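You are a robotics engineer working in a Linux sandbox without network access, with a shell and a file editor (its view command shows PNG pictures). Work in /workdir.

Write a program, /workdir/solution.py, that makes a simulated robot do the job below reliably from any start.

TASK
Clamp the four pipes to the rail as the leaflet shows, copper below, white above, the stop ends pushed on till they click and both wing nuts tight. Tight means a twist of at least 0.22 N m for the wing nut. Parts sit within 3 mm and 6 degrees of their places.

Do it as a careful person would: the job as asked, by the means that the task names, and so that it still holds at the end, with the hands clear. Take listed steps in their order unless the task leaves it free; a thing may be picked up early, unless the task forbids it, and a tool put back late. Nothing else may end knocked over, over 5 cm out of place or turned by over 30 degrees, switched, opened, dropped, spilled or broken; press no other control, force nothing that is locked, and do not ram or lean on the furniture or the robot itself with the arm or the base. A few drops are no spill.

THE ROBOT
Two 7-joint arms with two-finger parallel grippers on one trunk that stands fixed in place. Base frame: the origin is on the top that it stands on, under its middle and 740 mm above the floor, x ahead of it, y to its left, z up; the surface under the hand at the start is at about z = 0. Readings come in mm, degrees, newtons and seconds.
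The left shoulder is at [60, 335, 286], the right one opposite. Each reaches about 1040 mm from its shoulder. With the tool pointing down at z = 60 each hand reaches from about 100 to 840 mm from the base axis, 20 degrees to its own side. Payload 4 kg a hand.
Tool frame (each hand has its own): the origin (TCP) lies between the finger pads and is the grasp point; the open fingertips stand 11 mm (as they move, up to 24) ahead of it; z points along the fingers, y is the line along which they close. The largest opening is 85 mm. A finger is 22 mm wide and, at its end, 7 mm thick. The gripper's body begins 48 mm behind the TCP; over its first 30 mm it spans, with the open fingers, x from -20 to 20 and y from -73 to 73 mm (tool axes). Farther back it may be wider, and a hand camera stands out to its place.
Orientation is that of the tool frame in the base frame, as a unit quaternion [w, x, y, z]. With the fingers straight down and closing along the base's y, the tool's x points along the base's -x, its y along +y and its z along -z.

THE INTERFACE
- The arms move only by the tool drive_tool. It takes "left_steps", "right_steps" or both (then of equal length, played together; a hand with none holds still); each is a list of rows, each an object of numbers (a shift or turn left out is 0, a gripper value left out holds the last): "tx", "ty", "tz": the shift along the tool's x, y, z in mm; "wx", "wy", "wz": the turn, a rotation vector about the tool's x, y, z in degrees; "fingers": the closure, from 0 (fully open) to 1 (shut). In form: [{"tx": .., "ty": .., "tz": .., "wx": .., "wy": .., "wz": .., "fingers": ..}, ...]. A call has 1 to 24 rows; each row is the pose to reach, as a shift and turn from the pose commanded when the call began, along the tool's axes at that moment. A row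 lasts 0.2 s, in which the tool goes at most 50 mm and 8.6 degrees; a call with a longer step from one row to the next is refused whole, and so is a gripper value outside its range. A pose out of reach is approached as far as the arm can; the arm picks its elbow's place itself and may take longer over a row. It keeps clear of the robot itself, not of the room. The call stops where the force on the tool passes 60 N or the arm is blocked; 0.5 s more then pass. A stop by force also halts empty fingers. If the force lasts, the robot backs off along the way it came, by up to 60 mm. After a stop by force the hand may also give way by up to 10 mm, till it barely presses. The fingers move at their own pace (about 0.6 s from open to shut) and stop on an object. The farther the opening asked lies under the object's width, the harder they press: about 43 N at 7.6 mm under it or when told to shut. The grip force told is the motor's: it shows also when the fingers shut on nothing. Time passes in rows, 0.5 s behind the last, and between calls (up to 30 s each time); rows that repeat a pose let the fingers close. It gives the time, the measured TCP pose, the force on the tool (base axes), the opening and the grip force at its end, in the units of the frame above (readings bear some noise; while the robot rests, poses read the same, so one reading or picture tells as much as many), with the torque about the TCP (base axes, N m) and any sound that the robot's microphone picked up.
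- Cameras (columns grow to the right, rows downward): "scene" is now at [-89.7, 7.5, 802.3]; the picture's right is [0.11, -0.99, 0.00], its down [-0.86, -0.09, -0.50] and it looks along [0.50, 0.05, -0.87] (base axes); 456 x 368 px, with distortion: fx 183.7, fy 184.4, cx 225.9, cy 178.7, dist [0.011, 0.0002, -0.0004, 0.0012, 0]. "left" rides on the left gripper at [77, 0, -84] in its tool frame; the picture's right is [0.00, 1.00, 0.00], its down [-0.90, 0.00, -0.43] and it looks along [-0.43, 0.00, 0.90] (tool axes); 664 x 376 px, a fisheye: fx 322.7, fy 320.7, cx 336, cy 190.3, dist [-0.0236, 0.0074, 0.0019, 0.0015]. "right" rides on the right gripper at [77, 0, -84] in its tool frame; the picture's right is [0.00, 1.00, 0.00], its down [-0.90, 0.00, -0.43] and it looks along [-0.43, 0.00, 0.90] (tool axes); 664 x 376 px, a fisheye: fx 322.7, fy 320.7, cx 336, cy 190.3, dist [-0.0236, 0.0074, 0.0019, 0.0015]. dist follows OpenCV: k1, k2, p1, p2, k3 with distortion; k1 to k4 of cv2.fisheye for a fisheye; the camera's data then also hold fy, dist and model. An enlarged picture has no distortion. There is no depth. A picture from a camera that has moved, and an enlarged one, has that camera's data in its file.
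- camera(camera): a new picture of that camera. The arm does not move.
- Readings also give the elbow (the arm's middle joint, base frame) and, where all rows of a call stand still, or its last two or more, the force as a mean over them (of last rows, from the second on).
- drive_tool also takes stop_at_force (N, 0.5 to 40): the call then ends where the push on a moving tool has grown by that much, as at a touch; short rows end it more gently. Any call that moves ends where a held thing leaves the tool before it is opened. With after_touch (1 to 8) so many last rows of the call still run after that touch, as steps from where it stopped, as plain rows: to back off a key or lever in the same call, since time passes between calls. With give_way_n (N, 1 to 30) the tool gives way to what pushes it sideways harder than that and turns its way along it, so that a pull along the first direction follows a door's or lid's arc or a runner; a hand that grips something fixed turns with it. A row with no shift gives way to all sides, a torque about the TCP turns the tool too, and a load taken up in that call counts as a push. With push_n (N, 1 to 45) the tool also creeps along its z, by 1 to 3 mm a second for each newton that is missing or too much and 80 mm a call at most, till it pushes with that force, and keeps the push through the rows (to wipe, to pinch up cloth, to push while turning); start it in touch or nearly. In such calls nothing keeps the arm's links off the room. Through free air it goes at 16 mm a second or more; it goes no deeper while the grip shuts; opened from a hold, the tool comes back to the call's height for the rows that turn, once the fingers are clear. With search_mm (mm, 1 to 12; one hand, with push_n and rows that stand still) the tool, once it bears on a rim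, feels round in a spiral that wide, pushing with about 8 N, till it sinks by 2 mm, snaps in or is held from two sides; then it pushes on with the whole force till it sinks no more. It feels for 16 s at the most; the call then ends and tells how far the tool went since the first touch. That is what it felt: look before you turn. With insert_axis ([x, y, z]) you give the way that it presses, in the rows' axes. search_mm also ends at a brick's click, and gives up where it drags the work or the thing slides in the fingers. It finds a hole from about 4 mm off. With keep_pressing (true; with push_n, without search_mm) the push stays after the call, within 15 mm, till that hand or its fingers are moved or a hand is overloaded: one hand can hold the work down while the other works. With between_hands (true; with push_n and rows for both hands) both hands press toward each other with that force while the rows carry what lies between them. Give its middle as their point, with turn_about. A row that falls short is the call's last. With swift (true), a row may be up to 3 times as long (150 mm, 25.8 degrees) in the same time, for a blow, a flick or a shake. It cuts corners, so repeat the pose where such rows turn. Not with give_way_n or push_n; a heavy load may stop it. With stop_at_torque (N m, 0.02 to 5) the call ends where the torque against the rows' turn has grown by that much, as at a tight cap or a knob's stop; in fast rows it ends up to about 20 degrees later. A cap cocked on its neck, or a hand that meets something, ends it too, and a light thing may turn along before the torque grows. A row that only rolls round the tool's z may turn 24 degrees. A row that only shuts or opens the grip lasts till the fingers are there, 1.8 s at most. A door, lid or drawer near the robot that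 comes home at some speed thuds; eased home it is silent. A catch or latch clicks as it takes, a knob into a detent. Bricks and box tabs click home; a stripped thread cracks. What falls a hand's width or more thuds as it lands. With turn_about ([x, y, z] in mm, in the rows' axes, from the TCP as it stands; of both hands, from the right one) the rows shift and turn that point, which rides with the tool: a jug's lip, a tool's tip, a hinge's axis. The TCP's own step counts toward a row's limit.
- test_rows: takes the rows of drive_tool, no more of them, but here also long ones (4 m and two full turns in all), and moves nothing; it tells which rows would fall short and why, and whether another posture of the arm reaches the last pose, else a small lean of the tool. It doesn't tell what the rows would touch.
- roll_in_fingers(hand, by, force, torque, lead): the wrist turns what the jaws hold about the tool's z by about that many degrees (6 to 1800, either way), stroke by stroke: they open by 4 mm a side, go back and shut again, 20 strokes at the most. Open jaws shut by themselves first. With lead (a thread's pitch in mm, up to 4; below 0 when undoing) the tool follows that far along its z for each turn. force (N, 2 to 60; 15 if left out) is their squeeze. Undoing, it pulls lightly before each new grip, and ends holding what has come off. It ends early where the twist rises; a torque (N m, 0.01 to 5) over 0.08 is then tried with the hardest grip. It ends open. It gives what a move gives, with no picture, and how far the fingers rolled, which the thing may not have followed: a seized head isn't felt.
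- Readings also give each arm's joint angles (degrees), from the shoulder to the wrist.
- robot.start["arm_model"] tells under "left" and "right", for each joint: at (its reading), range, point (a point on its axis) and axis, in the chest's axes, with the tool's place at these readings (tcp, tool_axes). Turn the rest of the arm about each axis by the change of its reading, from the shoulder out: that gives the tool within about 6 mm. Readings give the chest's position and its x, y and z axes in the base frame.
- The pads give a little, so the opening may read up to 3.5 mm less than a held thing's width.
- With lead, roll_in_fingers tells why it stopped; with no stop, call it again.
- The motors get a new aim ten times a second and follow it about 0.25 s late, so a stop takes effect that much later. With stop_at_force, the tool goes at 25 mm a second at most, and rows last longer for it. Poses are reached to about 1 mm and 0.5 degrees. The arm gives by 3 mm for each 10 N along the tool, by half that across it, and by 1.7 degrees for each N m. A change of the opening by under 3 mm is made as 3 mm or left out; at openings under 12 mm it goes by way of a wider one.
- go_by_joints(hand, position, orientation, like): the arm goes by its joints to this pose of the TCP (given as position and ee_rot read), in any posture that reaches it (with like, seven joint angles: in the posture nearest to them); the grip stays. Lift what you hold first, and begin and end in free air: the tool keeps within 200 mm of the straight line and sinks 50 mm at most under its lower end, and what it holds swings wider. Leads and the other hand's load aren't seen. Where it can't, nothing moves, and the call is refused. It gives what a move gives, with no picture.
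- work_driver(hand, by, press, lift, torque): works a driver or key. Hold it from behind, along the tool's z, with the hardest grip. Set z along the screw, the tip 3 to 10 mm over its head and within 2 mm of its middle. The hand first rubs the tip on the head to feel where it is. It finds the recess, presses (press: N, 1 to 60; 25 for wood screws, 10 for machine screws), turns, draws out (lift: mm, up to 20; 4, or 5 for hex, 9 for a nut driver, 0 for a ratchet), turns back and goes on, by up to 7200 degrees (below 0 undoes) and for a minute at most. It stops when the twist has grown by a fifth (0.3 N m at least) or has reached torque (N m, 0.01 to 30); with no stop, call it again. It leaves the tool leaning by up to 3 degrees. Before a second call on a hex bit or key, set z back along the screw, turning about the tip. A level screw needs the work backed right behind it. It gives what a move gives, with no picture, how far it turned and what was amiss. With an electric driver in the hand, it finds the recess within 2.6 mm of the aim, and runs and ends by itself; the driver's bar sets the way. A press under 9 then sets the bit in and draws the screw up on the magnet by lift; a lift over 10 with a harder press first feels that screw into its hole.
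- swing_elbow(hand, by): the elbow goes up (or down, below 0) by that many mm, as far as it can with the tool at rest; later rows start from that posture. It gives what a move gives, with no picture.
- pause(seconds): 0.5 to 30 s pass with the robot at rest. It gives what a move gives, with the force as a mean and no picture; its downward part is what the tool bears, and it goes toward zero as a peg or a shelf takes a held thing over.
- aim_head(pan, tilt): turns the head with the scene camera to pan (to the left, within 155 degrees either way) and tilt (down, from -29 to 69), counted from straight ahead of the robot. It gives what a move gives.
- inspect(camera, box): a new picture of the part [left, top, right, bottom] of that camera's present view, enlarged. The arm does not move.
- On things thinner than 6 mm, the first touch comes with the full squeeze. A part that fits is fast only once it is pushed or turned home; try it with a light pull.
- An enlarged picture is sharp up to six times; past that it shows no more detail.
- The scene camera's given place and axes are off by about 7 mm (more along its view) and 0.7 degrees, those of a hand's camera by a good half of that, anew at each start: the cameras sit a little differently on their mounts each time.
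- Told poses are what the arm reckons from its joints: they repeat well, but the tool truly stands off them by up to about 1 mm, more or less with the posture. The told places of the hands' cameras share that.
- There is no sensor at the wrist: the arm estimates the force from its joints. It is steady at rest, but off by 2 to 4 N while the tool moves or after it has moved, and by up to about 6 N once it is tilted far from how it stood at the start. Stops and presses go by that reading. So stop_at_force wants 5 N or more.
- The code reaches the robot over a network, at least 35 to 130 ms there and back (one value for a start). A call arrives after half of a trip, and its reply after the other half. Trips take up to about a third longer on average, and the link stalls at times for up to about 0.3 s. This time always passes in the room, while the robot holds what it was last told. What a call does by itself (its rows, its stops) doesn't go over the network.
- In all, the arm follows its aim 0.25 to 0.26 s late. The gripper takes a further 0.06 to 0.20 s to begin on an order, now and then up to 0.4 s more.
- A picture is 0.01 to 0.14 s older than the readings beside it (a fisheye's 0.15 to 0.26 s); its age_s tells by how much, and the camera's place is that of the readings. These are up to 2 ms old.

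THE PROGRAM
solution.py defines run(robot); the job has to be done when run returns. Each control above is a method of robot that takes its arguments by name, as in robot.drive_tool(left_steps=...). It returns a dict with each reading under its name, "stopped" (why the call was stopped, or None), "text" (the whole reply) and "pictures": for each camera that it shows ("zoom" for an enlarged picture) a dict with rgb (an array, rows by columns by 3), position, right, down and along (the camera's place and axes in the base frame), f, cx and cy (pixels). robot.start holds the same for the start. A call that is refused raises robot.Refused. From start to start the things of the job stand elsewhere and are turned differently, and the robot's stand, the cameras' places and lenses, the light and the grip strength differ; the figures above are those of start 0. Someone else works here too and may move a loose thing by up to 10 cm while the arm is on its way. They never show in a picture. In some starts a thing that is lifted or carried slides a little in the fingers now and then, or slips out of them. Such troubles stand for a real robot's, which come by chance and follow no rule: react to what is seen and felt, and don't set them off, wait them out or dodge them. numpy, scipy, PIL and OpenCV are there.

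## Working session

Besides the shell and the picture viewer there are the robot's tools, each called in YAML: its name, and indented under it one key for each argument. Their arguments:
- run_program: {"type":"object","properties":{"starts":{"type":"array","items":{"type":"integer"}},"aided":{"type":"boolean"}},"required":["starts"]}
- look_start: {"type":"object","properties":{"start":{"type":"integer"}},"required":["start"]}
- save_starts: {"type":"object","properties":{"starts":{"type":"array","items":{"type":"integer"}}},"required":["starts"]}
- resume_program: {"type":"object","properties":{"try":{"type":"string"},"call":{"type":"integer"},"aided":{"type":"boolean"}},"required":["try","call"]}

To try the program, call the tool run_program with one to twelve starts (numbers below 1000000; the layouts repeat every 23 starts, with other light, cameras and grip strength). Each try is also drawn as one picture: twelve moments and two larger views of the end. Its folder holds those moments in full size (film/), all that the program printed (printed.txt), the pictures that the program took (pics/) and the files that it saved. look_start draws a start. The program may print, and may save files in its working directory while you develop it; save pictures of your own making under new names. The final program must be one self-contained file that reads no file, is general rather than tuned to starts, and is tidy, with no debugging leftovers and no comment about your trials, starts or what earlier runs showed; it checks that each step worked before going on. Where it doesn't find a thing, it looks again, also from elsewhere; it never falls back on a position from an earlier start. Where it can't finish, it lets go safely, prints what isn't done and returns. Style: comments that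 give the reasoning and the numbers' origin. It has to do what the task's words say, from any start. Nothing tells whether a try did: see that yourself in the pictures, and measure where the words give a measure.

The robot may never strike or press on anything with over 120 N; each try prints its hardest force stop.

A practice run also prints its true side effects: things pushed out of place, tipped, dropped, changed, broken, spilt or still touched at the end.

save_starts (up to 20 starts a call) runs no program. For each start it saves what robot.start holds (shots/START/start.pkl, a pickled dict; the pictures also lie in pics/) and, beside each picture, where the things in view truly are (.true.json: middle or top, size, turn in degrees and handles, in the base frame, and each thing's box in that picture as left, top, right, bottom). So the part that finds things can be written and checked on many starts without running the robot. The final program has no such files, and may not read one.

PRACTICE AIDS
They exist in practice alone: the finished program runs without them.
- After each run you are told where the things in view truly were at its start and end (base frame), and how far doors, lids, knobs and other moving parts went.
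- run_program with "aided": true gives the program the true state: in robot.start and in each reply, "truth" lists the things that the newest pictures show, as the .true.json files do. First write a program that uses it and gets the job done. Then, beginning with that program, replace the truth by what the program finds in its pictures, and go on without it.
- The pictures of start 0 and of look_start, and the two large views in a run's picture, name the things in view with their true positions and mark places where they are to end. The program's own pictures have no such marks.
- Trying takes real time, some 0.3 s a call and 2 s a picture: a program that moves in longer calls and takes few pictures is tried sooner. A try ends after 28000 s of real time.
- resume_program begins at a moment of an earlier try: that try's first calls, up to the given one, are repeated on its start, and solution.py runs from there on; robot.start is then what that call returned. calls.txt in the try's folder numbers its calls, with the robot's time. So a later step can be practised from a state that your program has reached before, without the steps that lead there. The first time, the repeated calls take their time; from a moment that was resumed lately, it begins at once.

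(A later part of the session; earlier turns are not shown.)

```bash
cd /workdir && cat src/e_arms.py src/f_table.py
```

```text
# -------------------------------------------------------------------------------- arms

def tool_pose(position, yaw, pitch=0.0):
    """Fingers down, with the camera behind them looking toward `yaw`; they lean that way by `pitch`."""
    return pose(position, Z * yaw) @ spin(Y, 180 - pitch)


def yaw_and_pitch(tool):
    yaw = heading(tool[:3, 1]) - 90
    return yaw, np.degrees(np.arctan2(tool[:3, 2] @ spin(Z, yaw)[:3, 0], -tool[2, 2]))


# The fingers swing as they close: the closure, and how far the tips stand ahead of the TCP, by opening.
OPENINGS = (0, 21.7, 29.4, 38.4, 51.1, 68.5, 85.2)
CLOSURES = (1, 0.75, 0.65, 0.55, 0.4, 0.2, 0)
TIPS = (24.1, 24.2, 24, 22.9, 21, 17, 11)
WIDE_OPEN, SHUT = 85, 0
PAD = 11.0      # half a finger's width


def tip(opening):
    return np.interp(opening, OPENINGS, TIPS)


@functools.lru_cache(None)
def finger_model(opening):
    """The gripper's front, which its camera sees: the palm, and for each finger its tip, pad and knuckle."""
    inner, end = opening / 2, tip(opening)
    solids = [block(-20, 20, -73, 73, -80, -48)]
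    for turn in (FLAT, ABOUT):
        solids += [block(-PAD, PAD, inner, inner + 6.5, end - 7, end, turn),
                   block(-PAD, PAD, inner, inner + 13, end - 38, end - 7, turn),
                   block(-20, 20, inner, inner + 28, -48, end - 38, turn)]
    return Model(solids)


@functools.lru_cache(None)
def hand_model(opening):
    """The same with the gripper's body, the wrist, and the camera's bracket, to which the robot
    itself gives up to 10 mm more room than it takes."""
    return Model(finger_model(opening).solids + [post(43, -138, -80), block(-60, 102, -14, 14, -121, -85),
                                                 block(-46, 78, -48, 48, -170, -138), post(48, -355, -170)])


def lowest(tool, opening):
    """The height of the fingers' lowest corner."""
    return apply(tool, finger_model(opening).points)[:, 2].min()


def raised(frame, height):
    return shift(z=height) @ frame


def at_height(frame, height):
    return raised(frame, height - frame[2, 3])


def creep(start, end, step):
    """Poses a short row apart, for a gentle touch."""
    return [blend(start, end, share) for share in np.linspace(0, 1, int(gap(start, end)[0] / step) + 2)]


def sweep(start, goal, corners, turn, count):
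    """Tool poses along a line through some corners. The hand turns about the upright by `turn`,
    while its lean goes over from that of the start to that of the goal."""
    shares = np.linspace(0, 1, count)
    lengths = np.r_[0, np.cumsum(np.linalg.norm(np.diff(corners, axis=0), axis=1) + 1e-6)]
    leans = [unit(np.cross(tool[:3, 2], Z)) * np.arccos(np.clip(-tool[2, 2], -1, 1)) for tool in (start, goal)]
    path = np.tile(np.eye(4), (count, 1, 1))
    path[:, :3, 3] = np.transpose([np.interp(shares * lengths[-1], lengths, column) for column in corners.T])
    path[:, :3, :3] = (Rotation.from_rotvec(leans[0] + np.outer(shares, leans[1] - leans[0]))
                       * Rotation.from_rotvec(np.outer(shares, Z * turn), degrees=True)
                       * Rotation.from_rotvec(-leans[0])).as_matrix() @ start[:3, :3]
    return list(path)


class Chain:
    """An arm's joints, from the robot's own model of them."""

    WRIST, UPPER_ARM, FOREARM = 310.0, 420.8, 314.4     # between the joints' points in that model

    def __init__(self, start, side):
        model, chest = start["arm_model"][side], pose(start["chest position"], np.transpose(start["chest axes"]))
        self.zero, self.ranges = np.array(model["at"]), np.array(model["range"])
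        self.points, self.axes = apply(chest, model["point"]), unit(model["axis"] @ chest[:3, :3].T)
        self.tool = chest @ pose(model["tcp"], np.transpose(model["tool_axes"]))
        self.shoulder = np.r_[self.points[0, :2], self.points[1, 2]]

    def reckon(self, joints):
        """For rows of joint angles: the tool's poses, and how they change with each joint (in m and rad)."""
        frames, points, axes = np.tile(np.eye(4), (len(joints), 1, 1)), [], []
        for point, axis, angles in zip(self.points, self.axes, (joints - self.zero).T):
            points.append(frames[:, :3, :3] @ point + frames[:, :3, 3])
            axes.append(frames[:, :3, :3] @ axis)
            frames[:, :3, :3] = frames[:, :3, :3] @ Rotation.from_rotvec(np.outer(angles, axis), degrees=True).as_matrix()
            frames[:, :3, 3] = points[-1] - frames[:, :3, :3] @ point
        frames = frames @ self.tool
        return frames, np.dstack([np.cross(axes, frames[:, :3, 3] - points) / 1000, axes]).transpose(1, 2, 0)

    def strain(self, joints):
        """What it costs to be near the joints' ends, or near a straight wrist. That has to spin to
        follow the tool, and may come out of it bent the other way, with little turn left."""
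        margins = np.minimum(joints - self.ranges[:, 0], self.ranges[:, 1] - joints) / (30, 20, 100, 20, 100, 18, 40)
        margins = np.concatenate([margins, (joints[..., 5:6] - 5) / 30], -1)
        return 6 * (np.clip(1 - margins, 0, 1.5) ** 2).sum(-1)

    def rehearse(self, joints, paths):
        """The strain along each of some equally long paths. The robot follows rows with the least
        motion of its joints, and so does this."""
        joints, strains = np.tile(joints, (len(paths), 1)), []
        for goals in np.swapaxes(paths, 0, 1):
            for _ in range(3):
                frames, slopes = self.reckon(joints)
                errors = np.c_[(goals - frames)[:, :3, 3] / 1000,
                               Rotation.from_matrix(goals[:, :3, :3] @ frames[:, :3, :3].swapaxes(1, 2)).as_rotvec()]
                steps = slopes.swapaxes(1, 2) @ np.linalg.solve(slopes @ slopes.swapaxes(1, 2) + 1e-4 * np.eye(6), errors[..., None])
                joints = np.clip(joints + np.degrees(steps[..., 0]), *self.ranges.T)
            strains.append(self.strain(joints) + 20 * (np.linalg.norm(errors, axis=1) > 0.02))
        return np.transpose(strains)

    def elbow(self, tool):
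        """The highest place of the elbow for a pose, and the wrist's place, both from the shoulder."""
        line = apply(tool, -self.WRIST * Z) - self.shoulder
        length = np.linalg.norm(line)
        along = min((self.UPPER_ARM ** 2 - self.FOREARM ** 2 + length ** 2) / (2 * length), self.UPPER_ARM)
        return along * unit(line) + np.sqrt(self.UPPER_ARM ** 2 - along ** 2) * unit(Z - line * line[2] / length ** 2), line

    def cost(self, tool):
        """What it costs to hold a pose with the elbow up. The joints' ranges are alike both ways,
        so the signs of the angles don't matter."""
        elbow, wrist = self.elbow(tool)
        forearm, hinge = unit(wrist - elbow), unit(np.cross(Z, wrist))
        bend = np.cross(forearm, tool[:3, 2])
        cosines = [1, 1, 1, unit(elbow) @ forearm, unit(bend) @ hinge, forearm @ tool[:3, 2], -unit(bend) @ tool[:3, 1]]
        joints = np.degrees(np.arccos(np.clip(cosines, -1, 1)))
        # Right over the shoulder the arm has to swing round. On its way across, it has to pass before the mast.
        across = -wrist[1] / self.shoulder[1]
        margins = np.array([np.hypot(wrist[0], wrist[1]) - 60, self.shoulder[0] + wrist[0] / across + 10 if across > 0.85 else 70])
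        if margins.min() < 0 or not (10 < joints[3] < 146 and joints[4] < 135 and 8 < joints[5] < 122):
            return np.inf
        return self.strain(joints) + 6 * (np.maximum(1 - margins / (180, 70), 0) ** 2).sum()


HOVER = 110.0       # this high over its place, even the lowest clamp clears the stud's tip


class Arm:
    """One arm with its hand and camera."""

    def __init__(self, robot, readings, side):
        self.robot, self.readings, self.side = robot, readings, side
        self.sign = 1 if side == "left" else -1
        self.chain = Chain(robot.start, side)
        self.aim = self.pose            # the pose last commanded, from which rows count
        self.lens = robot.start["pictures"][side]
        self.mount = inverse(self.pose) @ Picture(self.lens).told
        self.correction = np.eye(4)     # of the camera's pose, from the calibration
        self.rail = None                # the rail's pose as this arm reckons it
        self.load = None                # the part in the hand, with its pose in the tool's frame
        self.width = 0                  # of what the fingers last closed on
        self.pitch = 0                  # of the hand when it took up its load

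    def call(self, control, **arguments):
        reply = getattr(self.robot, control)(**arguments)
        self.readings.update(reply)
        return reply

    def read(self, name):
        return np.array(self.readings[f"{self.side}_{name}"], float)

    @property
    def pose(self):
        return pose(self.read("position"), Rotation.from_quat(np.roll(self.read("ee_rot"), -1)).as_matrix())

    @property
    def opening(self):
        return round(float(self.read("width")))

    @property
    def roll(self):
        """The last joint's angle from its stop; it falls as the hand turns clockwise, seen from above."""
        return 180 - self.sign * self.read("joint angles")[6]

    @property
    def fingers(self):
        return Body(finger_model(self.opening), self.pose)

    def row(self, goal, opening=None):
        row = dict(zip(("tx", "ty", "tz", "wx", "wy", "wz"), twist(inverse(self.aim) @ goal).tolist()))
        return row if opening is None else dict(row, fingers=float(np.interp(opening, OPENINGS, CLOSURES)))

    def drive(self, path, opening=None, **options):
        """Follow a list of poses, and end at rest. Returns the reply, which tells of a stop."""
        poses = []
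        for start, end in zip([self.aim] + path, path):
            distance, angle = gap(start, end)
            count = int(max(distance / 48, angle / 8.3)) + 1
            poses += [blend(start, end, (i + 1) / count) for i in range(count)]
        # 20 rows turn by less than half a turn, so that their rotation vectors don't wrap round.
        for first in range(0, len(poses), 20):
            chunk = poses[first:first + 20]
            rows = [self.row(goal, opening) for goal in chunk + chunk[-1:]]
            reply = self.call("drive_tool", **{f"{self.side}_steps": rows}, **options)
            self.follow(chunk[-1], reply)
            self.mind_load()
            if reply["stopped"]:
                break
        return reply

    def mind_load(self):
        """The pads give by up to 3.5 mm; fingers that have closed further have lost their load."""
        if self.load and self.opening < self.width - 6:
            name, self.load = self.load.kind.name, None
            raise Setback(f"the {name} slipped out of the {self.side} hand")

    def follow(self, goal, reply):
        """Keep track of the commanded pose, which isn't told. A stop leaves it about where the tool
        is. In free air the measured pose is blended in, as errors in the rows' axes would add up."""
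        way = goal[:3, 3] - self.aim[:3, 3]
        if reply["stopped"] and gap(self.aim, goal)[1] < 1:
            self.aim = shift(*unit(way) * (unit(way) @ (self.pose - self.aim)[:3, 3])) @ self.aim
        else:
            self.aim = goal
        distance, angle = gap(self.aim, self.pose)
        if np.linalg.norm(self.read("wrist_force")) < 8 and (distance > 4 or angle > 2):
            self.aim = self.pose
        elif np.linalg.norm(self.read("wrist_force")) < 4 and not reply["stopped"]:
            self.aim = blend(self.aim, self.pose, 0.4)

    def move(self, path, opening=None):
        """Follow a path through free air."""
        reply = self.drive(path, opening)
        distance, angle = gap(self.pose, path[-1])
        if reply["stopped"] or distance > 6 or angle > 3:
            self.aim = self.pose
            raise Setback(f"the {self.side} arm didn't arrive: {reply['stopped'] or 'out of reach'}")

    def feel(self, goal, slow=4.0, beyond=0.0, force=6):
        """Go straight to a pose and on beyond it, till something is touched. The stop comes 0.25 s late,
        so the last stretch is taken slowly. Returns by how much the tool is short of the pose."""
        way = unit((goal - self.aim)[:3, 3])
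        # The force reading drifts while the arm moves; an early stop is only believed if it recurs.
        for threshold in (force, force + 5):
            near = shift(*-way * np.clip(way @ (goal - self.aim)[:3, 3], 0, slow)) @ goal
            reply = self.drive(creep(near, shift(*way * beyond) @ goal, 1.2), stop_at_force=threshold)
            short = way @ (goal - self.pose)[:3, 3]
            if not reply["stopped"] or short < 1.5:
                break
        return short

    def grip(self, opening):
        """Only move the fingers; such a row lasts till they are there."""
        self.call("drive_tool", **{f"{self.side}_steps": [{"fingers": self.row(self.aim, opening)["fingers"]}]})

    def close_on(self, width):
        self.grip(SHUT)
        self.width = width
        if not -5 < self.opening - width < 3:
            found = self.opening
            self.grip(max(found, width) + 12)
            raise Setback(f"the {self.side} hand closed to {found} mm instead of {width}")

    def leave(self, opening):
        """Let go, and rise."""
        self.load = None
        self.grip(opening)
        self.rise()

    def rise(self):
        """Near the robot's body the hand may not get all the way up; 60 mm clear the loose parts."""
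        height = self.pose[2, 3]
        if self.drive([raised(self.aim, HOVER)])["stopped"] or self.pose[2, 3] < height + 60:
            raise Setback(f"the {self.side} hand can't rise")

    def reaches(self, path):
        rows, last = [self.row(goal) for goal in path], np.zeros(3)
        for row in rows:    # past half a turn, the rotation vector has to run on rather than wrap round
            turn = np.array([row["wx"], row["wy"], row["wz"]])
            last = min(turn, turn - 360 * unit(turn), key=lambda choice: np.linalg.norm(choice - last))
            row.update(zip(("wx", "wy", "wz"), last.tolist()))
        try:
            reply = self.robot.test_rows(**{f"{self.side}_steps": rows})
        except self.robot.Refused:
            return False
        return "every row is in reach" in reply["text"]

    def bearing(self, point):
        return heading(point - self.chain.shoulder)

    def lift_elbow(self):
        """Rows let the elbow wander to the side."""
        drop = (self.chain.shoulder + self.chain.elbow(self.pose)[0] - self.read("elbow"))[2]
        if drop > 25:
            self.swing_elbow(drop + 10)

    def swing_elbow(self, rise):
        with contextlib.suppress(self.robot.Refused):
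            self.call("swing_elbow", hand=self.side, by=float(rise))

    def lookout(self, point, yaw, pitch, distance, aside=0):
        """The tool's pose from which a point is seen a little above the fingers."""
        tool = tool_pose((0, 0, 0), yaw, pitch)
        return shift(*(point - apply(tool @ self.mount, (aside, -0.1 * distance, distance)))) @ tool

    def develop(self, data):
        """A picture's told place differs from the hand's by up to a millimetre; what counts is the hand's."""
        turn = Picture(data).told[:3, :3] @ self.mount[:3, :3].T
        return Picture(dict(data, position=self.pose[:3, 3] + turn @ self.mount[:3, 3]), self.correction)

    def look(self):
        return self.develop(self.call("camera", camera=self.side)["pictures"][self.side])

    def look_at(self, body, margin=12):
        """An enlarged picture of a body and a margin round it."""
        pixels = Picture(self.lens).project(apply(body.pose, body.model.points), self.pose @ self.mount @ self.correction)
        size = np.array(self.lens["rgb"].shape[1::-1])
        scale = self.lens["f"] / np.linalg.norm((self.pose @ self.mount - body.pose)[:3, 3])
        low = np.clip(pixels.min(0) - margin * scale, 0, size - 110)
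        high = np.clip(pixels.max(0) + margin * scale, low + 110, size)     # sharp up to six times
        reply = self.call("inspect", camera=self.side, box=[int(value) for value in (*low, *high)])
        return self.develop(reply["pictures"]["zoom"])


# ------------------------------------------------------------------ what is on the table

# The robot's own mast (foot, plate and pole) and the columns of its arms, measured in the hands' pictures.
ROBOT_BODIES = [Body(Model([post(51, 0, 80), block(-116, 66, -25, 25, 78, 104), post(18, 104, 118, shift(-88)),
                            post(17, 0, 700, pose((-5, 0, 100), Y * -11))]), FLAT),
                *(Body(Model([post(50, 0, 200), post(58, 200, 350)]), shift(60, y)) for y in (-332, 332))]
# The wood that a pipe or a cover starts on, in that part's frame.
RACK = Model([block(-92, 92, -48, 48, -25, -15), block(-92, -68, -48, 48, -25, -5), block(68, 92, -48, 48, -25, -5)])
BATTEN = Model([block(-14, 14, -35, 35, -16, -2)])
# What the pipes, the stop ends and the fingers round them pass through or hide, in the rail's frame.
WORKSPACE = Model([block(-146, 180, -64, 64, 0, 120)])
NEEDED = {GREEN: 4, BLACK: 2, COVER: 2, COPPER: 2, WHITE: 2, STOP_END: 4, NUT: 2}
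SURE, POSSIBLE = 0.45, 0.22     # of a part's trust


class Table:
    """All that has been seen of the table and the things on it."""

    def __init__(self):
        self.bare = np.zeros(GROUND.shape[:2], bool)    # where wood has been seen
        self.top = np.zeros(GROUND.shape[:2], np.uint8)
        self.rail, self.leaflet, self.stands = None, [], []
        self.loose, self.fitted = [], []                # the poses of fitted parts are in the rail's frame

    def assembly(self, rail=None, without=None):
        rail = self.rail if rail is None else rail
        return [] if rail is None else [Body(RAIL.model, rail)] + [
            Body(part.kind.model, rail @ part.pose) for part in self.fitted if part is not without]

    def bodies(self, without=None):
        return (ROBOT_BODIES + self.leaflet + self.stands + self.assembly()
                + [part.body for part in self.loose if part is not without])

    def things(self):
        """The bodies that aren't wooden, each with its colour, from the lowest up."""
        parts = [(part.body, part.kind.colours[0]) for part in self.loose if part.trust > SURE]
        return (parts + list(zip(self.assembly(), ["grey"] + [part.kind.colours[0] for part in self.fitted]))
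                + [(body, "grey") for body in ROBOT_BODIES + self.leaflet])

    @property
    def workspace(self):
        return Body(WORKSPACE, self.rail)

    @property
    def finished(self):
        """The assembly as it will be in the end."""
        return [Body(kind.model, self.rail @ goal) for kind, goal in STEPS]

    def missing(self, kinds):
        parts = self.fitted + [part for part in self.loose if part.trust > SURE]
        return [kind for kind in kinds if sum(part.kind is kind for part in parts) < NEEDED[kind]]

    def map(self, view):
        """Add the wood that a view shows. The top is the outline round the largest stretch of it."""
        self.bare |= cv2.morphologyEx(view.share("wood"), cv2.MORPH_OPEN, disc(4)) > 0
        outline = largest_outline(self.bare)
        if outline is not None:
            self.top = cv2.fillConvexPoly(np.zeros_like(self.top), outline, 1)

    def find_leaflet(self):
        """The leaflet hides the largest part of the top. Its foot is that part's longest side toward
        the rail, and from there it leans back at 45 degrees."""
        hidden = self.top & ~self.bare
        cv2.circle(hidden, to_cells(self.rail[:3, 3]).astype(int).tolist(), round(160 / CELL), 0, -1)
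        outline = largest_outline(cv2.morphologyEx(hidden, cv2.MORPH_OPEN, disc(20)))
        if outline is None:
            return
        corners = cv2.approxPolyDP(outline, 8 / CELL, True)[:, 0] * CELL + MAP_CORNER
        sides = np.roll(corners, -1, 0) - corners
        middles, backs = corners + sides / 2, sides @ [[0, 1], [-1, 0]]
        backs *= np.sign((backs * (corners.mean(0) - middles)).sum(1))[:, None]
        foot = (backs * unit(middles - self.rail[:2, 3])).sum(1).argmax()
        half = max(np.linalg.norm(sides[foot]), 420) / 2 + 25
        slope = pose([*middles[foot], 0], Z * heading(backs[foot])) @ spin(Y, -47)
        self.leaflet = [Body(Model([block(-3, 420, -half, half, -60, 0)]), slope)]

    def note(self, view):
        """Bring the list of loose parts up to date with a view."""
        for body in self.leaflet + self.assembly():
            view.cover(body)
        wood = view.share("wood")
        self.loose = [part for part in self.loose if view.filled(part.body, wood) < 0.6]
        for part in self.loose:
            if part.trust > 0.6 and view.filled(part.body, wood) < 0.2:
                view.cover(part.body)
        # Large things first, since a corner of one may pass for a small one.
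        region = cv2.dilate(self.top, np.ones((25, 25), np.uint8))
        for kinds in ([COPPER, WHITE], [GREEN], [BLACK, COVER], [STOP_END, NUT]):
            for part in view.find(kinds, region):
                self.add(part)

    def holds(self, part):
        return sample(self.top, to_cells(part.core)[None]).mean() > 0.7

    def add(self, part):
        """Take a find into the list, unless it is off the top or a better one is in its place."""
        if part.trust < POSSIBLE or not self.holds(part):
            return
        rivals = [other for other in self.loose if part.overlaps(other)]
        if all(part.trust > other.trust for other in rivals):
            self.loose = [other for other in self.loose if other not in rivals] + [part]
            stand = {COPPER: RACK, WHITE: RACK, COVER: BATTEN}.get(part.kind)
            if stand and part.trust > SURE and not self.fitted:
                self.stands = [body for body in self.stands if gap(body.pose, part.pose)[0] > 20]
                self.stands.append(Body(stand, level(part.pose) @ shift(z=part.kind.rests[0][2, 3] - part.pose[2, 3])))

    def free_spots(self, origin):
        """A few places to set a part down, with their costs: roomy, well inside the top, handy for
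        both arms and not far from where the part comes from."""
        spots = grid(np.arange(160, 660, 35), np.arange(-280, 300, 35))
        spots = spots[sample(cv2.erode(self.top, disc(55)), to_cells(spots)[None])[0] > 0]
        rings = [circle_samples(radius, 5, 15)[:, :3] for radius in (10, 30, 50, 70, 90)]
        bodies, costs = self.bodies() + [self.workspace], []
        for spot in spots:
            free = next((count for count, ring in enumerate(rings) if clearance(ring + [*spot, 0], bodies) < 12), len(rings))
            costs.append(len(rings) - free + np.linalg.norm(spot - (380, 30)) / 200 + np.linalg.norm(spot - origin) / 400)
        chosen = []
        for index in np.argsort(costs):
            if len(chosen) < 4 and all(np.linalg.norm(spots[index] - spot) > 70 for _, spot in chosen):
                chosen.append((costs[index], spots[index]))
        return chosen
```

```bash
cd /workdir && cat src/g_plans.py src/h_job.py
```

```text
# ---------------------------------------------------------------------------- planning

# `hold` is the part's pose in the tool's frame. `placement` is its place in the rail's frame, or None
# if it is only to be set down elsewhere, with the hand at `last_pitch`.
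Plan = namedtuple("Plan", "cost arm part grasp hold width placement last_pitch opening", defaults=[None])
PITCHES = (0, -15, 15, -30, 30)
PITCH_RANGE = (-60, 45)     # beyond it, the back of the hand or its camera meets the table


def tippings(kind):
    """Pairs of the hand's pitch as it takes a part, and the turn by which it then tips it. A nut rights
    itself from a tilt of up to 49 degrees, so the hand may leave the last 35 of a turn to it."""
    return [(45, 90), (-45, -90)] + [(15, 90), (0, 90), (-15, -90), (45, 125), (-45, -125)] * (kind is NUT)


def same_way_up(first, second):
    return first[2, :3] @ second[2, :3] > 0.9


def placements(kind, place, goal):
    """The poses that count as the goal and that a part can be brought into without tipping it."""
    return [goal @ twin for twin in kind.twins if same_way_up(goal @ twin, place)]


def grasp_at(point, yaw, pitch, dip, width):
    """The tool's pose with the pads on a point, and their lowest corners `dip` below it."""
    height = PAD * abs(np.sin(np.radians(pitch))) - dip
    fingertips = tool_pose((-height * np.tan(np.radians(pitch)), 0, height), 0, pitch)
    return pose(point, Z * yaw) @ fingertips @ shift(z=-tip(width))


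def plain_grasps(kind):
    """Grasps across a part's width, in its level frame, each with a cost for being off the middle or
    shallow, and whether the part can be fitted in it. A stop end is pushed on with the camera over its
    mouth and the wrist not leaning toward the other hand; a nut is turned about the tool's axis."""
    for facing, offset, pitch, dip in itertools.product((0, 180), kind.offsets, PITCHES, kind.dips):
        yield (abs(offset) / 25 + abs(pitch) / 15 + kind.dips[0] - dip,
               grasp_at(offset * X, facing, pitch, dip, kind.widths[1]),
               {STOP_END: facing == 0 and pitch <= 0, NUT: pitch == 0}.get(kind, True))


def stray_grasps(kind, place):
    """Grasps of a part that lies anyhow, with their costs, holds, widths, and the part's breadth between
    the fingers. These close level, and so turn the part square to their pads."""
    for roll, (axis, width) in itertools.product(range(0, 180 if kind.is_round else 1, 15), kind.widths.items()):
        part = place @ spin(X, roll)
        slope, across = abs(part[2, axis]), unit(part[:3, axis] * (1, 1, 0))
        square = pose(part[:3, 3], Rotation.align_vectors([across], [part[:3, axis]])[0].as_matrix() @ part[:3, :3])
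        breadth = max(round(np.ptp(apply(part, kind.model.points) @ across)), width)
        for facing, offset, pitch, dip in itertools.product((-90, 90), kind.offsets, PITCHES, (9, 5, 1.5)):
            # Gripped near its lower end, a steep part would meet the palm.
            if slope < (0.14 if kind.is_round else 0.72) and offset * part[2, 0] > -12:
                grasp = grasp_at(apply(part, offset * X), heading(across) + facing, pitch, dip, width)
                cost = abs(offset) / 25 + abs(pitch) / 15 + (9 - dip) / 2 + 5 * slope
                yield cost, grasp, inverse(grasp) @ square, width, breadth


def loose_grasps(kind, place, moves):
    """Grasps of a part that lies the wrong way up, for some pairs of a pitch and a turn; with their costs,
    holds and widths, the hand's last pitch, and the part's pose afterward. The pads' corners stay inside
    the part's present bottom and the face that comes to lie below."""
    stands_round = kind.is_round and abs(place[2, 0]) > 0.7
    for roll, (axis, width), facing, (pitch, turn) in itertools.product(
            range(0, 180 if stands_round else 1, 30), kind.widths.items(), (-90, 90), moves):
        part, way = place @ spin(X, roll), np.sign(turn or pitch)
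        frame = pose(part[:3, 3], Z * (heading(part[:3, axis]) + facing))
        after, slope = frame @ spin(Y, turn) @ inverse(frame) @ part, abs(part[2, axis])
        if slope < 0.45 and any(placements(kind, after, rest) for rest in kind.rests):
            x, _, z = apply(inverse(frame) @ part, kind.model.points).T
            sin, cos = PAD * np.abs([np.sin(np.radians(pitch)), np.cos(np.radians(pitch))])
            fingertips = (way * min((way * x).max() - (cos if turn else sin) - 1.3, abs(pitch) / 6.5), 0,
                          max(z.min() + sin + 0.6, -8.5))
            grasp = frame @ tool_pose(fingertips, 0, pitch) @ shift(z=-tip(width))
            # The low wing of a rolled nut is easily missed by the corner of a leaning pad.
            cost = abs(pitch - turn - np.clip(pitch - turn, *PITCH_RANGE)) / 15 + slope * abs(pitch) / 2.5
            yield cost, grasp, inverse(grasp) @ part, width, pitch - turn, after


def turns_needed(kind, place, goal, most=2):
    if placements(kind, place, goal):
        return 0
    grasps = loose_grasps(kind, place, [move for move in tippings(kind) if abs(move[0]) == 45]) if most else ()
    return 1 + min((turns_needed(kind, after, goal, most - 1) for *_, after in grasps), default=np.inf)


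def room(tool, width, bodies, margins=(20, 12, 8)):
    """What it costs to bring the open hand down to a pose, and the opening that suits it best."""
    options = []
    for margin in margins:
        points = Body(hand_model(width + margin), tool).points
        least = min(clearance(points + height * Z, bodies) for height in (0, 20, 50, HOVER))
        options.append(((max(9 - least, 0) / 4) ** 2 + (margins[0] - margin) / 8 if least > 2 else np.inf, width + margin))
        if least > 9:
            break
    return min(options)


def is_shallow(plan):
    """Whether the fingertips only get hold of a cover by going down to what it lies on."""
    return plan.part.kind is COVER and lowest(plan.grasp, plan.width) > plan.part.pose[2, 3] - 3


def cheapest(candidates, complete):
    """The best of some plans whose costs can only grow when they are worked out in full."""
    best = None
    for candidate in sorted(candidates, key=lambda candidate: candidate.cost):
        if candidate.cost >= (best.cost if best else np.inf):
            break
        candidate = complete(candidate)
        if candidate.cost < (best.cost if best else np.inf):
            best = candidate
    return best


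class Planner:
    """Chooses arms, grasps and places to set things down."""

    def __init__(self, table, arms):
        self.table, self.arms = table, arms
        self.barred = []    # pairs of an arm and a pose that it turned out not to reach

    def strain(self, arm, tool):
        if any(arm is other and np.less(gap(tool, place), (12, 10)).all() for other, place in self.barred):
            return np.inf
        return max(arm.chain.cost(tool), arm.chain.cost(raised(tool, HOVER)))

    def options(self, part, goal, fitters):
        """Ways to take a part: to fit it, to tip it toward the right way up, or to move it where it is handier."""
        kind, turns = part.kind, 0 if part.stray else turns_needed(part.kind, part.pose, goal)
        # Two turns are seldom needed, so first look at a part that may lie otherwise than it seemed.
        base = 6 * turns - 4 * (turns == 2 and bool(part.guesses)) + 12 * (part.trust < SURE)
        moves = [(pitch, 0) for pitch in PITCHES]
        for arm in self.arms:
            def plan(cost, grasp, hold, width, placement, last_pitch, breadth=None):
                cost += base + self.strain(arm, grasp) + gap(arm.aim, grasp)[0] / 400
                return Plan(cost if lowest(grasp, width) > 0 else np.inf,
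                            arm, part, grasp, hold, width, placement, last_pitch, breadth or width)

            if part.stray:
                for cost, grasp, hold, width, breadth in stray_grasps(kind, part.pose):
                    yield plan(cost, grasp, hold, width, None, 0, breadth)
                continue
            for cost, relative, suits in plain_grasps(kind) if turns == 0 else ():
                grasp = level(part.pose) @ relative
                hold = inverse(grasp) @ part.pose
                for placement in placements(kind, part.pose, goal) if suits and arm in fitters else ():
                    target = arm.rail @ placement @ inverse(hold)
                    yield plan(cost + self.strain(arm, target), grasp, hold, kind.widths[1], placement, None)
                yield plan(cost + 12, grasp, hold, kind.widths[1], None, yaw_and_pitch(grasp)[1])
            for cost, grasp, hold, width, pitch, after in loose_grasps(kind, part.pose, tippings(kind)) if turns else ():
                if turns_needed(kind, after, goal, 1) < turns:
                    yield plan(cost + 0.5 * (arm not in fitters), grasp, hold, width, None, pitch)
            for cost, grasp, hold, width, pitch, _ in loose_grasps(kind, part.pose, moves) if turns else ():
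                yield plan(cost + 12 + abs(pitch) / 15, grasp, hold, width, None, pitch)

    def choose(self, parts, goal, fitters):
        """The best plan for getting one of these parts to the goal, or None."""
        def complete(plan):
            bodies = self.table.bodies(plan.part)
            grasp = raised(plan.grasp, 4 * is_shallow(plan))
            cost, opening = room(grasp, plan.opening, bodies, (10,) if is_shallow(plan) else (20, 12, 8))
            if plan.part.stray and clearance(Body(finger_model(plan.width), grasp).points, bodies) < 1:
                cost = np.inf
            if plan.placement is not None and cost < np.inf:
                cost += room(self.table.rail @ plan.placement @ inverse(plan.hold), plan.width, bodies, (12, 8))[0]
            return plan._replace(cost=plan.cost + cost, opening=opening)

        return cheapest([plan for part in parts for plan in self.options(part, goal, fitters)], complete)

    def must_move(self, part, goal):
        """Whether a part has fallen, is in the way, or will be shut in by the assembly as that grows."""
        bodies, plans = self.table.finished + ROBOT_BODIES, self.options(part, goal, ())
        return part.stray or clearance(part.body.points, [self.table.workspace]) < 1 or (
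            gap(part.pose, self.table.rail)[0] < 280
            and not any(room(plan.grasp, plan.width, bodies)[0] < 2 for plan in plans if plan.cost < np.inf))

    def parking(self, arm, pitch, goal, fitters):
        """The best way for a hand at this pitch to set its load down, with the next grasp in mind."""
        kind, hold, bodies = arm.load.kind, arm.load.pose, self.table.bodies() + self.table.finished
        # However the part has turned between the pads, it is to lie square on the table.
        held = tool_pose((0, 0, 0), 0, pitch) @ hold
        axis = np.abs(held[2, :3]).argmax()
        pitch -= np.degrees(np.cross(held[:3, axis] * np.sign(held[2, axis]), Z)[1])

        def on_table(pitch):
            turn = (tool_pose((0, 0, 0), 0, pitch) @ hold)[:3, :3]
            return pose(-Z * (kind.model.points @ turn[2]).min(), turn)

        lying, tool = on_table(pitch), on_table(np.clip(pitch, *PITCH_RANGE)) @ inverse(hold)
        candidates = []
        for (cost, spot), yaw in itertools.product(self.table.free_spots(arm.aim[:2, 3]), range(0, 360, 30)):
            place = pose([*spot, 0], Z * yaw)
            candidates.append(Plan(cost + self.strain(arm, place @ tool) + gap(arm.aim, place @ tool)[1] / 200, arm,
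                                   Part(kind, place @ lying), place @ tool, hold, arm.width, None, pitch))

        def complete(plan):
            cost, opening = room(plan.grasp, plan.width, bodies, (16, 10))
            if clearance(plan.part.body.points, bodies + [self.table.workspace]) < 10 or not self.table.holds(plan.part):
                cost = np.inf
            if cost < np.inf and goal is not None:
                later = self.choose([plan.part], goal, fitters)
                cost += min(later.cost if later else np.inf, 30) / 2
            return plan._replace(cost=plan.cost + cost, opening=opening)

        return cheapest(sorted(candidates, key=lambda plan: plan.cost)[:24], complete)


# ----------------------------------------------------------------------------- the job

# Places to look from, for the left hand (x, y, z, yaw, pitch); the right hand mirrors them.
FIRST_LOOKS = [(560, 170, 340, 180, -15), (330, 230, 360, 180, -15), (210, 130, 360, 90, -15)]
MORE_LOOKS = [[(250, 300, 260, 180, 10), (300, 0, 260, 135, -10), (480, 60, 260, 90, -15), (650, 250, 260, 90, -15),
               (680, 400, 260, 90, -15)],
              [(100, 130, 280, -130, 20), (-80, 130, 260, -90, 20)]]
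PARK = (400, 560, 380)                          # beside the work and over the leaflet
PASSAGE = [(320, 170), (110, 115), (-110, 115)]  # between an arm's column and the mast


class Job:
    """The two arms, and what is known of the table."""

    def __init__(self, robot):
        readings = dict(robot.start)
        self.robot, self.table = robot, Table()
        self.arms = [Arm(robot, readings, side) for side in ("left", "right")]
        self.planner = Planner(self.table, self.arms)
        self.handled = None     # the kind of part that a hand last went for
        self.mishaps = {}       # for each kind, where a part of it last went astray

    def other(self, arm):
        return self.arms[arm is self.arms[0]]

    # ---- moving about

    def route(self, arm, goal, then, opening):
        """A path that keeps the hand and its load clear of the room, and that the arm can follow
        on to the poses `then`. Paths may rise, go by the passage, and turn the wrist either way."""
        start = arm.aim
        passage = np.array(PASSAGE) * (1, arm.sign)
        detours = [passage[:0]] + [passage[i:j][::way] for i in range(3) for j in range(i + 1, 4)
                                   for way in ((1, -1) if j > i + 1 else (1,))]
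        least_turn = wrap(yaw_and_pitch(goal)[0] - yaw_and_pitch(start)[0])
        onward = [blend(first, second, share) for first, second in zip([goal, *then], then) for share in (0.5, 1)]
        paths, costs, rehearsals = [], [], []
        for height, detour, turn in itertools.product((0, 165, 210, 280, 380), detours, least_turn + np.array([-360, 0, 360])):
            ends = np.maximum([start[2, 3], goal[2, 3]], height)
            rises = ends - (start[2, 3], goal[2, 3])
            if abs(turn) > 440 or (height and rises.sum() < 10):
                continue
            corners = np.c_[np.vstack([start[:2, 3], detour, goal[:2, 3]]), np.linspace(*ends, len(detour) + 2)]
            length = np.linalg.norm(np.diff(corners, axis=0), axis=1).sum()
            path = sweep(start, goal, corners, turn, min(int(max(length / 47, abs(turn) / 24)) + 2, 19))
            # A pose is repeated at a corner, which the lagging arm would cut.
            paths.append(path[:1] * 2 * bool(rises[0]) + path[1:-1] + path[-1:] * 2 * bool(rises[1]) + [goal])
            costs.append((length + 2 * rises.sum()) / 200 + abs(turn) / 150)
            path = sweep(start, goal, corners, turn, 20)
            rehearsals.append([(start + path[0]) / 2] + path + [blend(path[-1], goal, 0.5), goal] + onward)
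        strains = arm.chain.rehearse(arm.read("joint angles"), np.array(rehearsals))
        costs += strains.max(1) / 2 + strains[:, -1]
        points = Body(hand_model(opening), FLAT).points
        if arm.load:
            points = np.vstack([points, arm.load.body.points])
        bodies = self.table.bodies() + [Body(hand_model(WIDE_OPEN), self.other(arm).pose)]
        margin = min(18, *[clearance(apply(tool, points), bodies) - 2 for tool in (start, goal)])
        clear = (paths[index] for index in np.argsort(costs) if all(
            clearance(apply(tool, points), bodies) > margin
            for first, second in zip([start] + paths[index], paths[index]) for tool in creep(first, second, 25)[1:]))
        for path in itertools.islice(clear, 5):
            if arm.reaches(path + list(then)):
                return path
        raise OutOfReach(f"the {arm.side} arm has no way to {goal[:3, 3].round()}")

    def travel(self, arm, goal, then=(), alone=True, opening=WIDE_OPEN):
        """Go to a pose through free air, with the other arm out of the way; an empty hand opens."""
        if alone:
            self.park(self.other(arm))
        # Right beside the other arm's column, the robot allows hardly any move but one away from it.
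        away = (arm.aim[:3, 3] - self.other(arm).chain.shoulder) * (1, 1, 0)
        if np.linalg.norm(away) < 185 and gap(arm.aim, goal)[0] > 70:
            arm.drive([shift(*35 * unit(away)) @ arm.aim])
        arm.lift_elbow()
        if arm.load:
            arm.move(self.route(arm, goal, then, arm.opening))
        else:
            arm.move(self.route(arm, goal, then, opening), opening)

    def go_to_any(self, arm, goals):
        """Go to the handiest of some poses that the arm can get to."""
        for goal in sorted(goals, key=lambda tool: arm.chain.cost(tool) + gap(arm.aim, tool)[1] / 200)[:4]:
            with contextlib.suppress(OutOfReach):
                return self.travel(arm, goal)
        raise OutOfReach(f"the {arm.side} arm has no way to {goals[0][:3, 3].round()}")

    def park(self, arm):
        """Go aside, with the hand turned about as it is now, but away from the last joint's ends."""
        place = np.array(PARK) * (1, arm.sign, 1)
        if np.linalg.norm(arm.aim[:3, 3] - place) > 20:
            roll = np.clip(-arm.sign * arm.read("joint angles")[6], -100, 100)
            self.travel(arm, tool_pose(place, arm.bearing(place) + 180 + roll), alone=False)

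    # ---- looking

    def tour(self, looks):
        """Yield an arm with a wide picture from each of the places that it can get to."""
        for arm in sorted(self.arms, key=lambda arm: abs(arm.aim[1, 3])):
            for x, y, z, yaw, pitch in looks:
                with contextlib.suppress(OutOfReach):
                    self.travel(arm, tool_pose((x, arm.sign * y, z), arm.sign * yaw, pitch))
                    yield arm, arm.look()

    def view(self, picture, fingers):
        view = View(picture, ROBOT_BODIES + [fingers])
        self.table.map(view)
        return view

    def survey(self):
        """Find the rail, calibrate both cameras on it, and then find the leaflet and the parts."""
        shots, rails = [], []
        for looks in (FIRST_LOOKS, MORE_LOOKS[0]):
            for arm, picture in self.tour(looks):
                shots.append((arm, picture, arm.fingers))
                rails += self.view(picture, arm.fingers).find([RAIL], self.table.top)
            rail = max(rails, key=lambda part: part.trust, default=None)
            if rail and rail.trust > POSSIBLE:
                break
        else:
            raise Hopeless("the rail wasn't found")
        self.table.rail = rail.pose
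        self.table.find_leaflet()
        for arm in sorted(self.arms, key=lambda arm: abs(arm.aim[1, 3])):
            self.calibrate(arm)
        self.table.bare[:] = False
        views = [self.view(picture.corrected(arm.correction), fingers) for arm, picture, fingers in shots]
        self.table.find_leaflet()
        for view in views:
            self.table.note(view)
        self.search(MORE_LOOKS, NEEDED)

    def search(self, tours, kinds):
        """Look from more places for as long as parts of these kinds are missing."""
        for looks in tours:
            if self.table.missing(kinds):
                for arm, picture in self.tour(looks):
                    self.table.note(self.view(picture, arm.fingers))
                    if not self.table.missing(kinds):
                        return

    def calibrate(self, arm):
        """Views from four sides tell the camera's offset, which turns with the hand, from the rail's place."""
        bearing, fits = arm.bearing(self.table.rail[:3, 3]), []
        for roll, pitch, distance, aside in ((50, -15, 300, -100), (135, 10, 290, 100), (225, -25, 310, -100),
                                             (310, 0, 290, 100), (180, -10, 350, 0), (90, -10, 350, 0)):
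            if len(fits) < 4:
                with contextlib.suppress(OutOfReach):
                    self.travel(arm, arm.lookout(self.table.rail[:3, 3], bearing + roll, pitch, distance, aside))
                    picture = arm.look_at(Body(RAIL.model, self.table.rail), 25)
                    fit = Fit(picture, RAIL.model, self.table.rail, self.table.rail, [9, 9, 7, 1, 1, 2], [arm.fingers],
                              grid(span(18, 1.5), span(18, 1.5), span(9, 4.5), [0], [0], span(1.5, 0.75)))
                    fits += [fit] if fit.support > 0.55 else []
        if len(fits) < 3:
            raise Hopeless(f"the {arm.side} camera doesn't see the rail well enough")
        arm.correction, arm.rail = calibrate(fits, self.table.rail)
        self.table.rail = arm.rail
```

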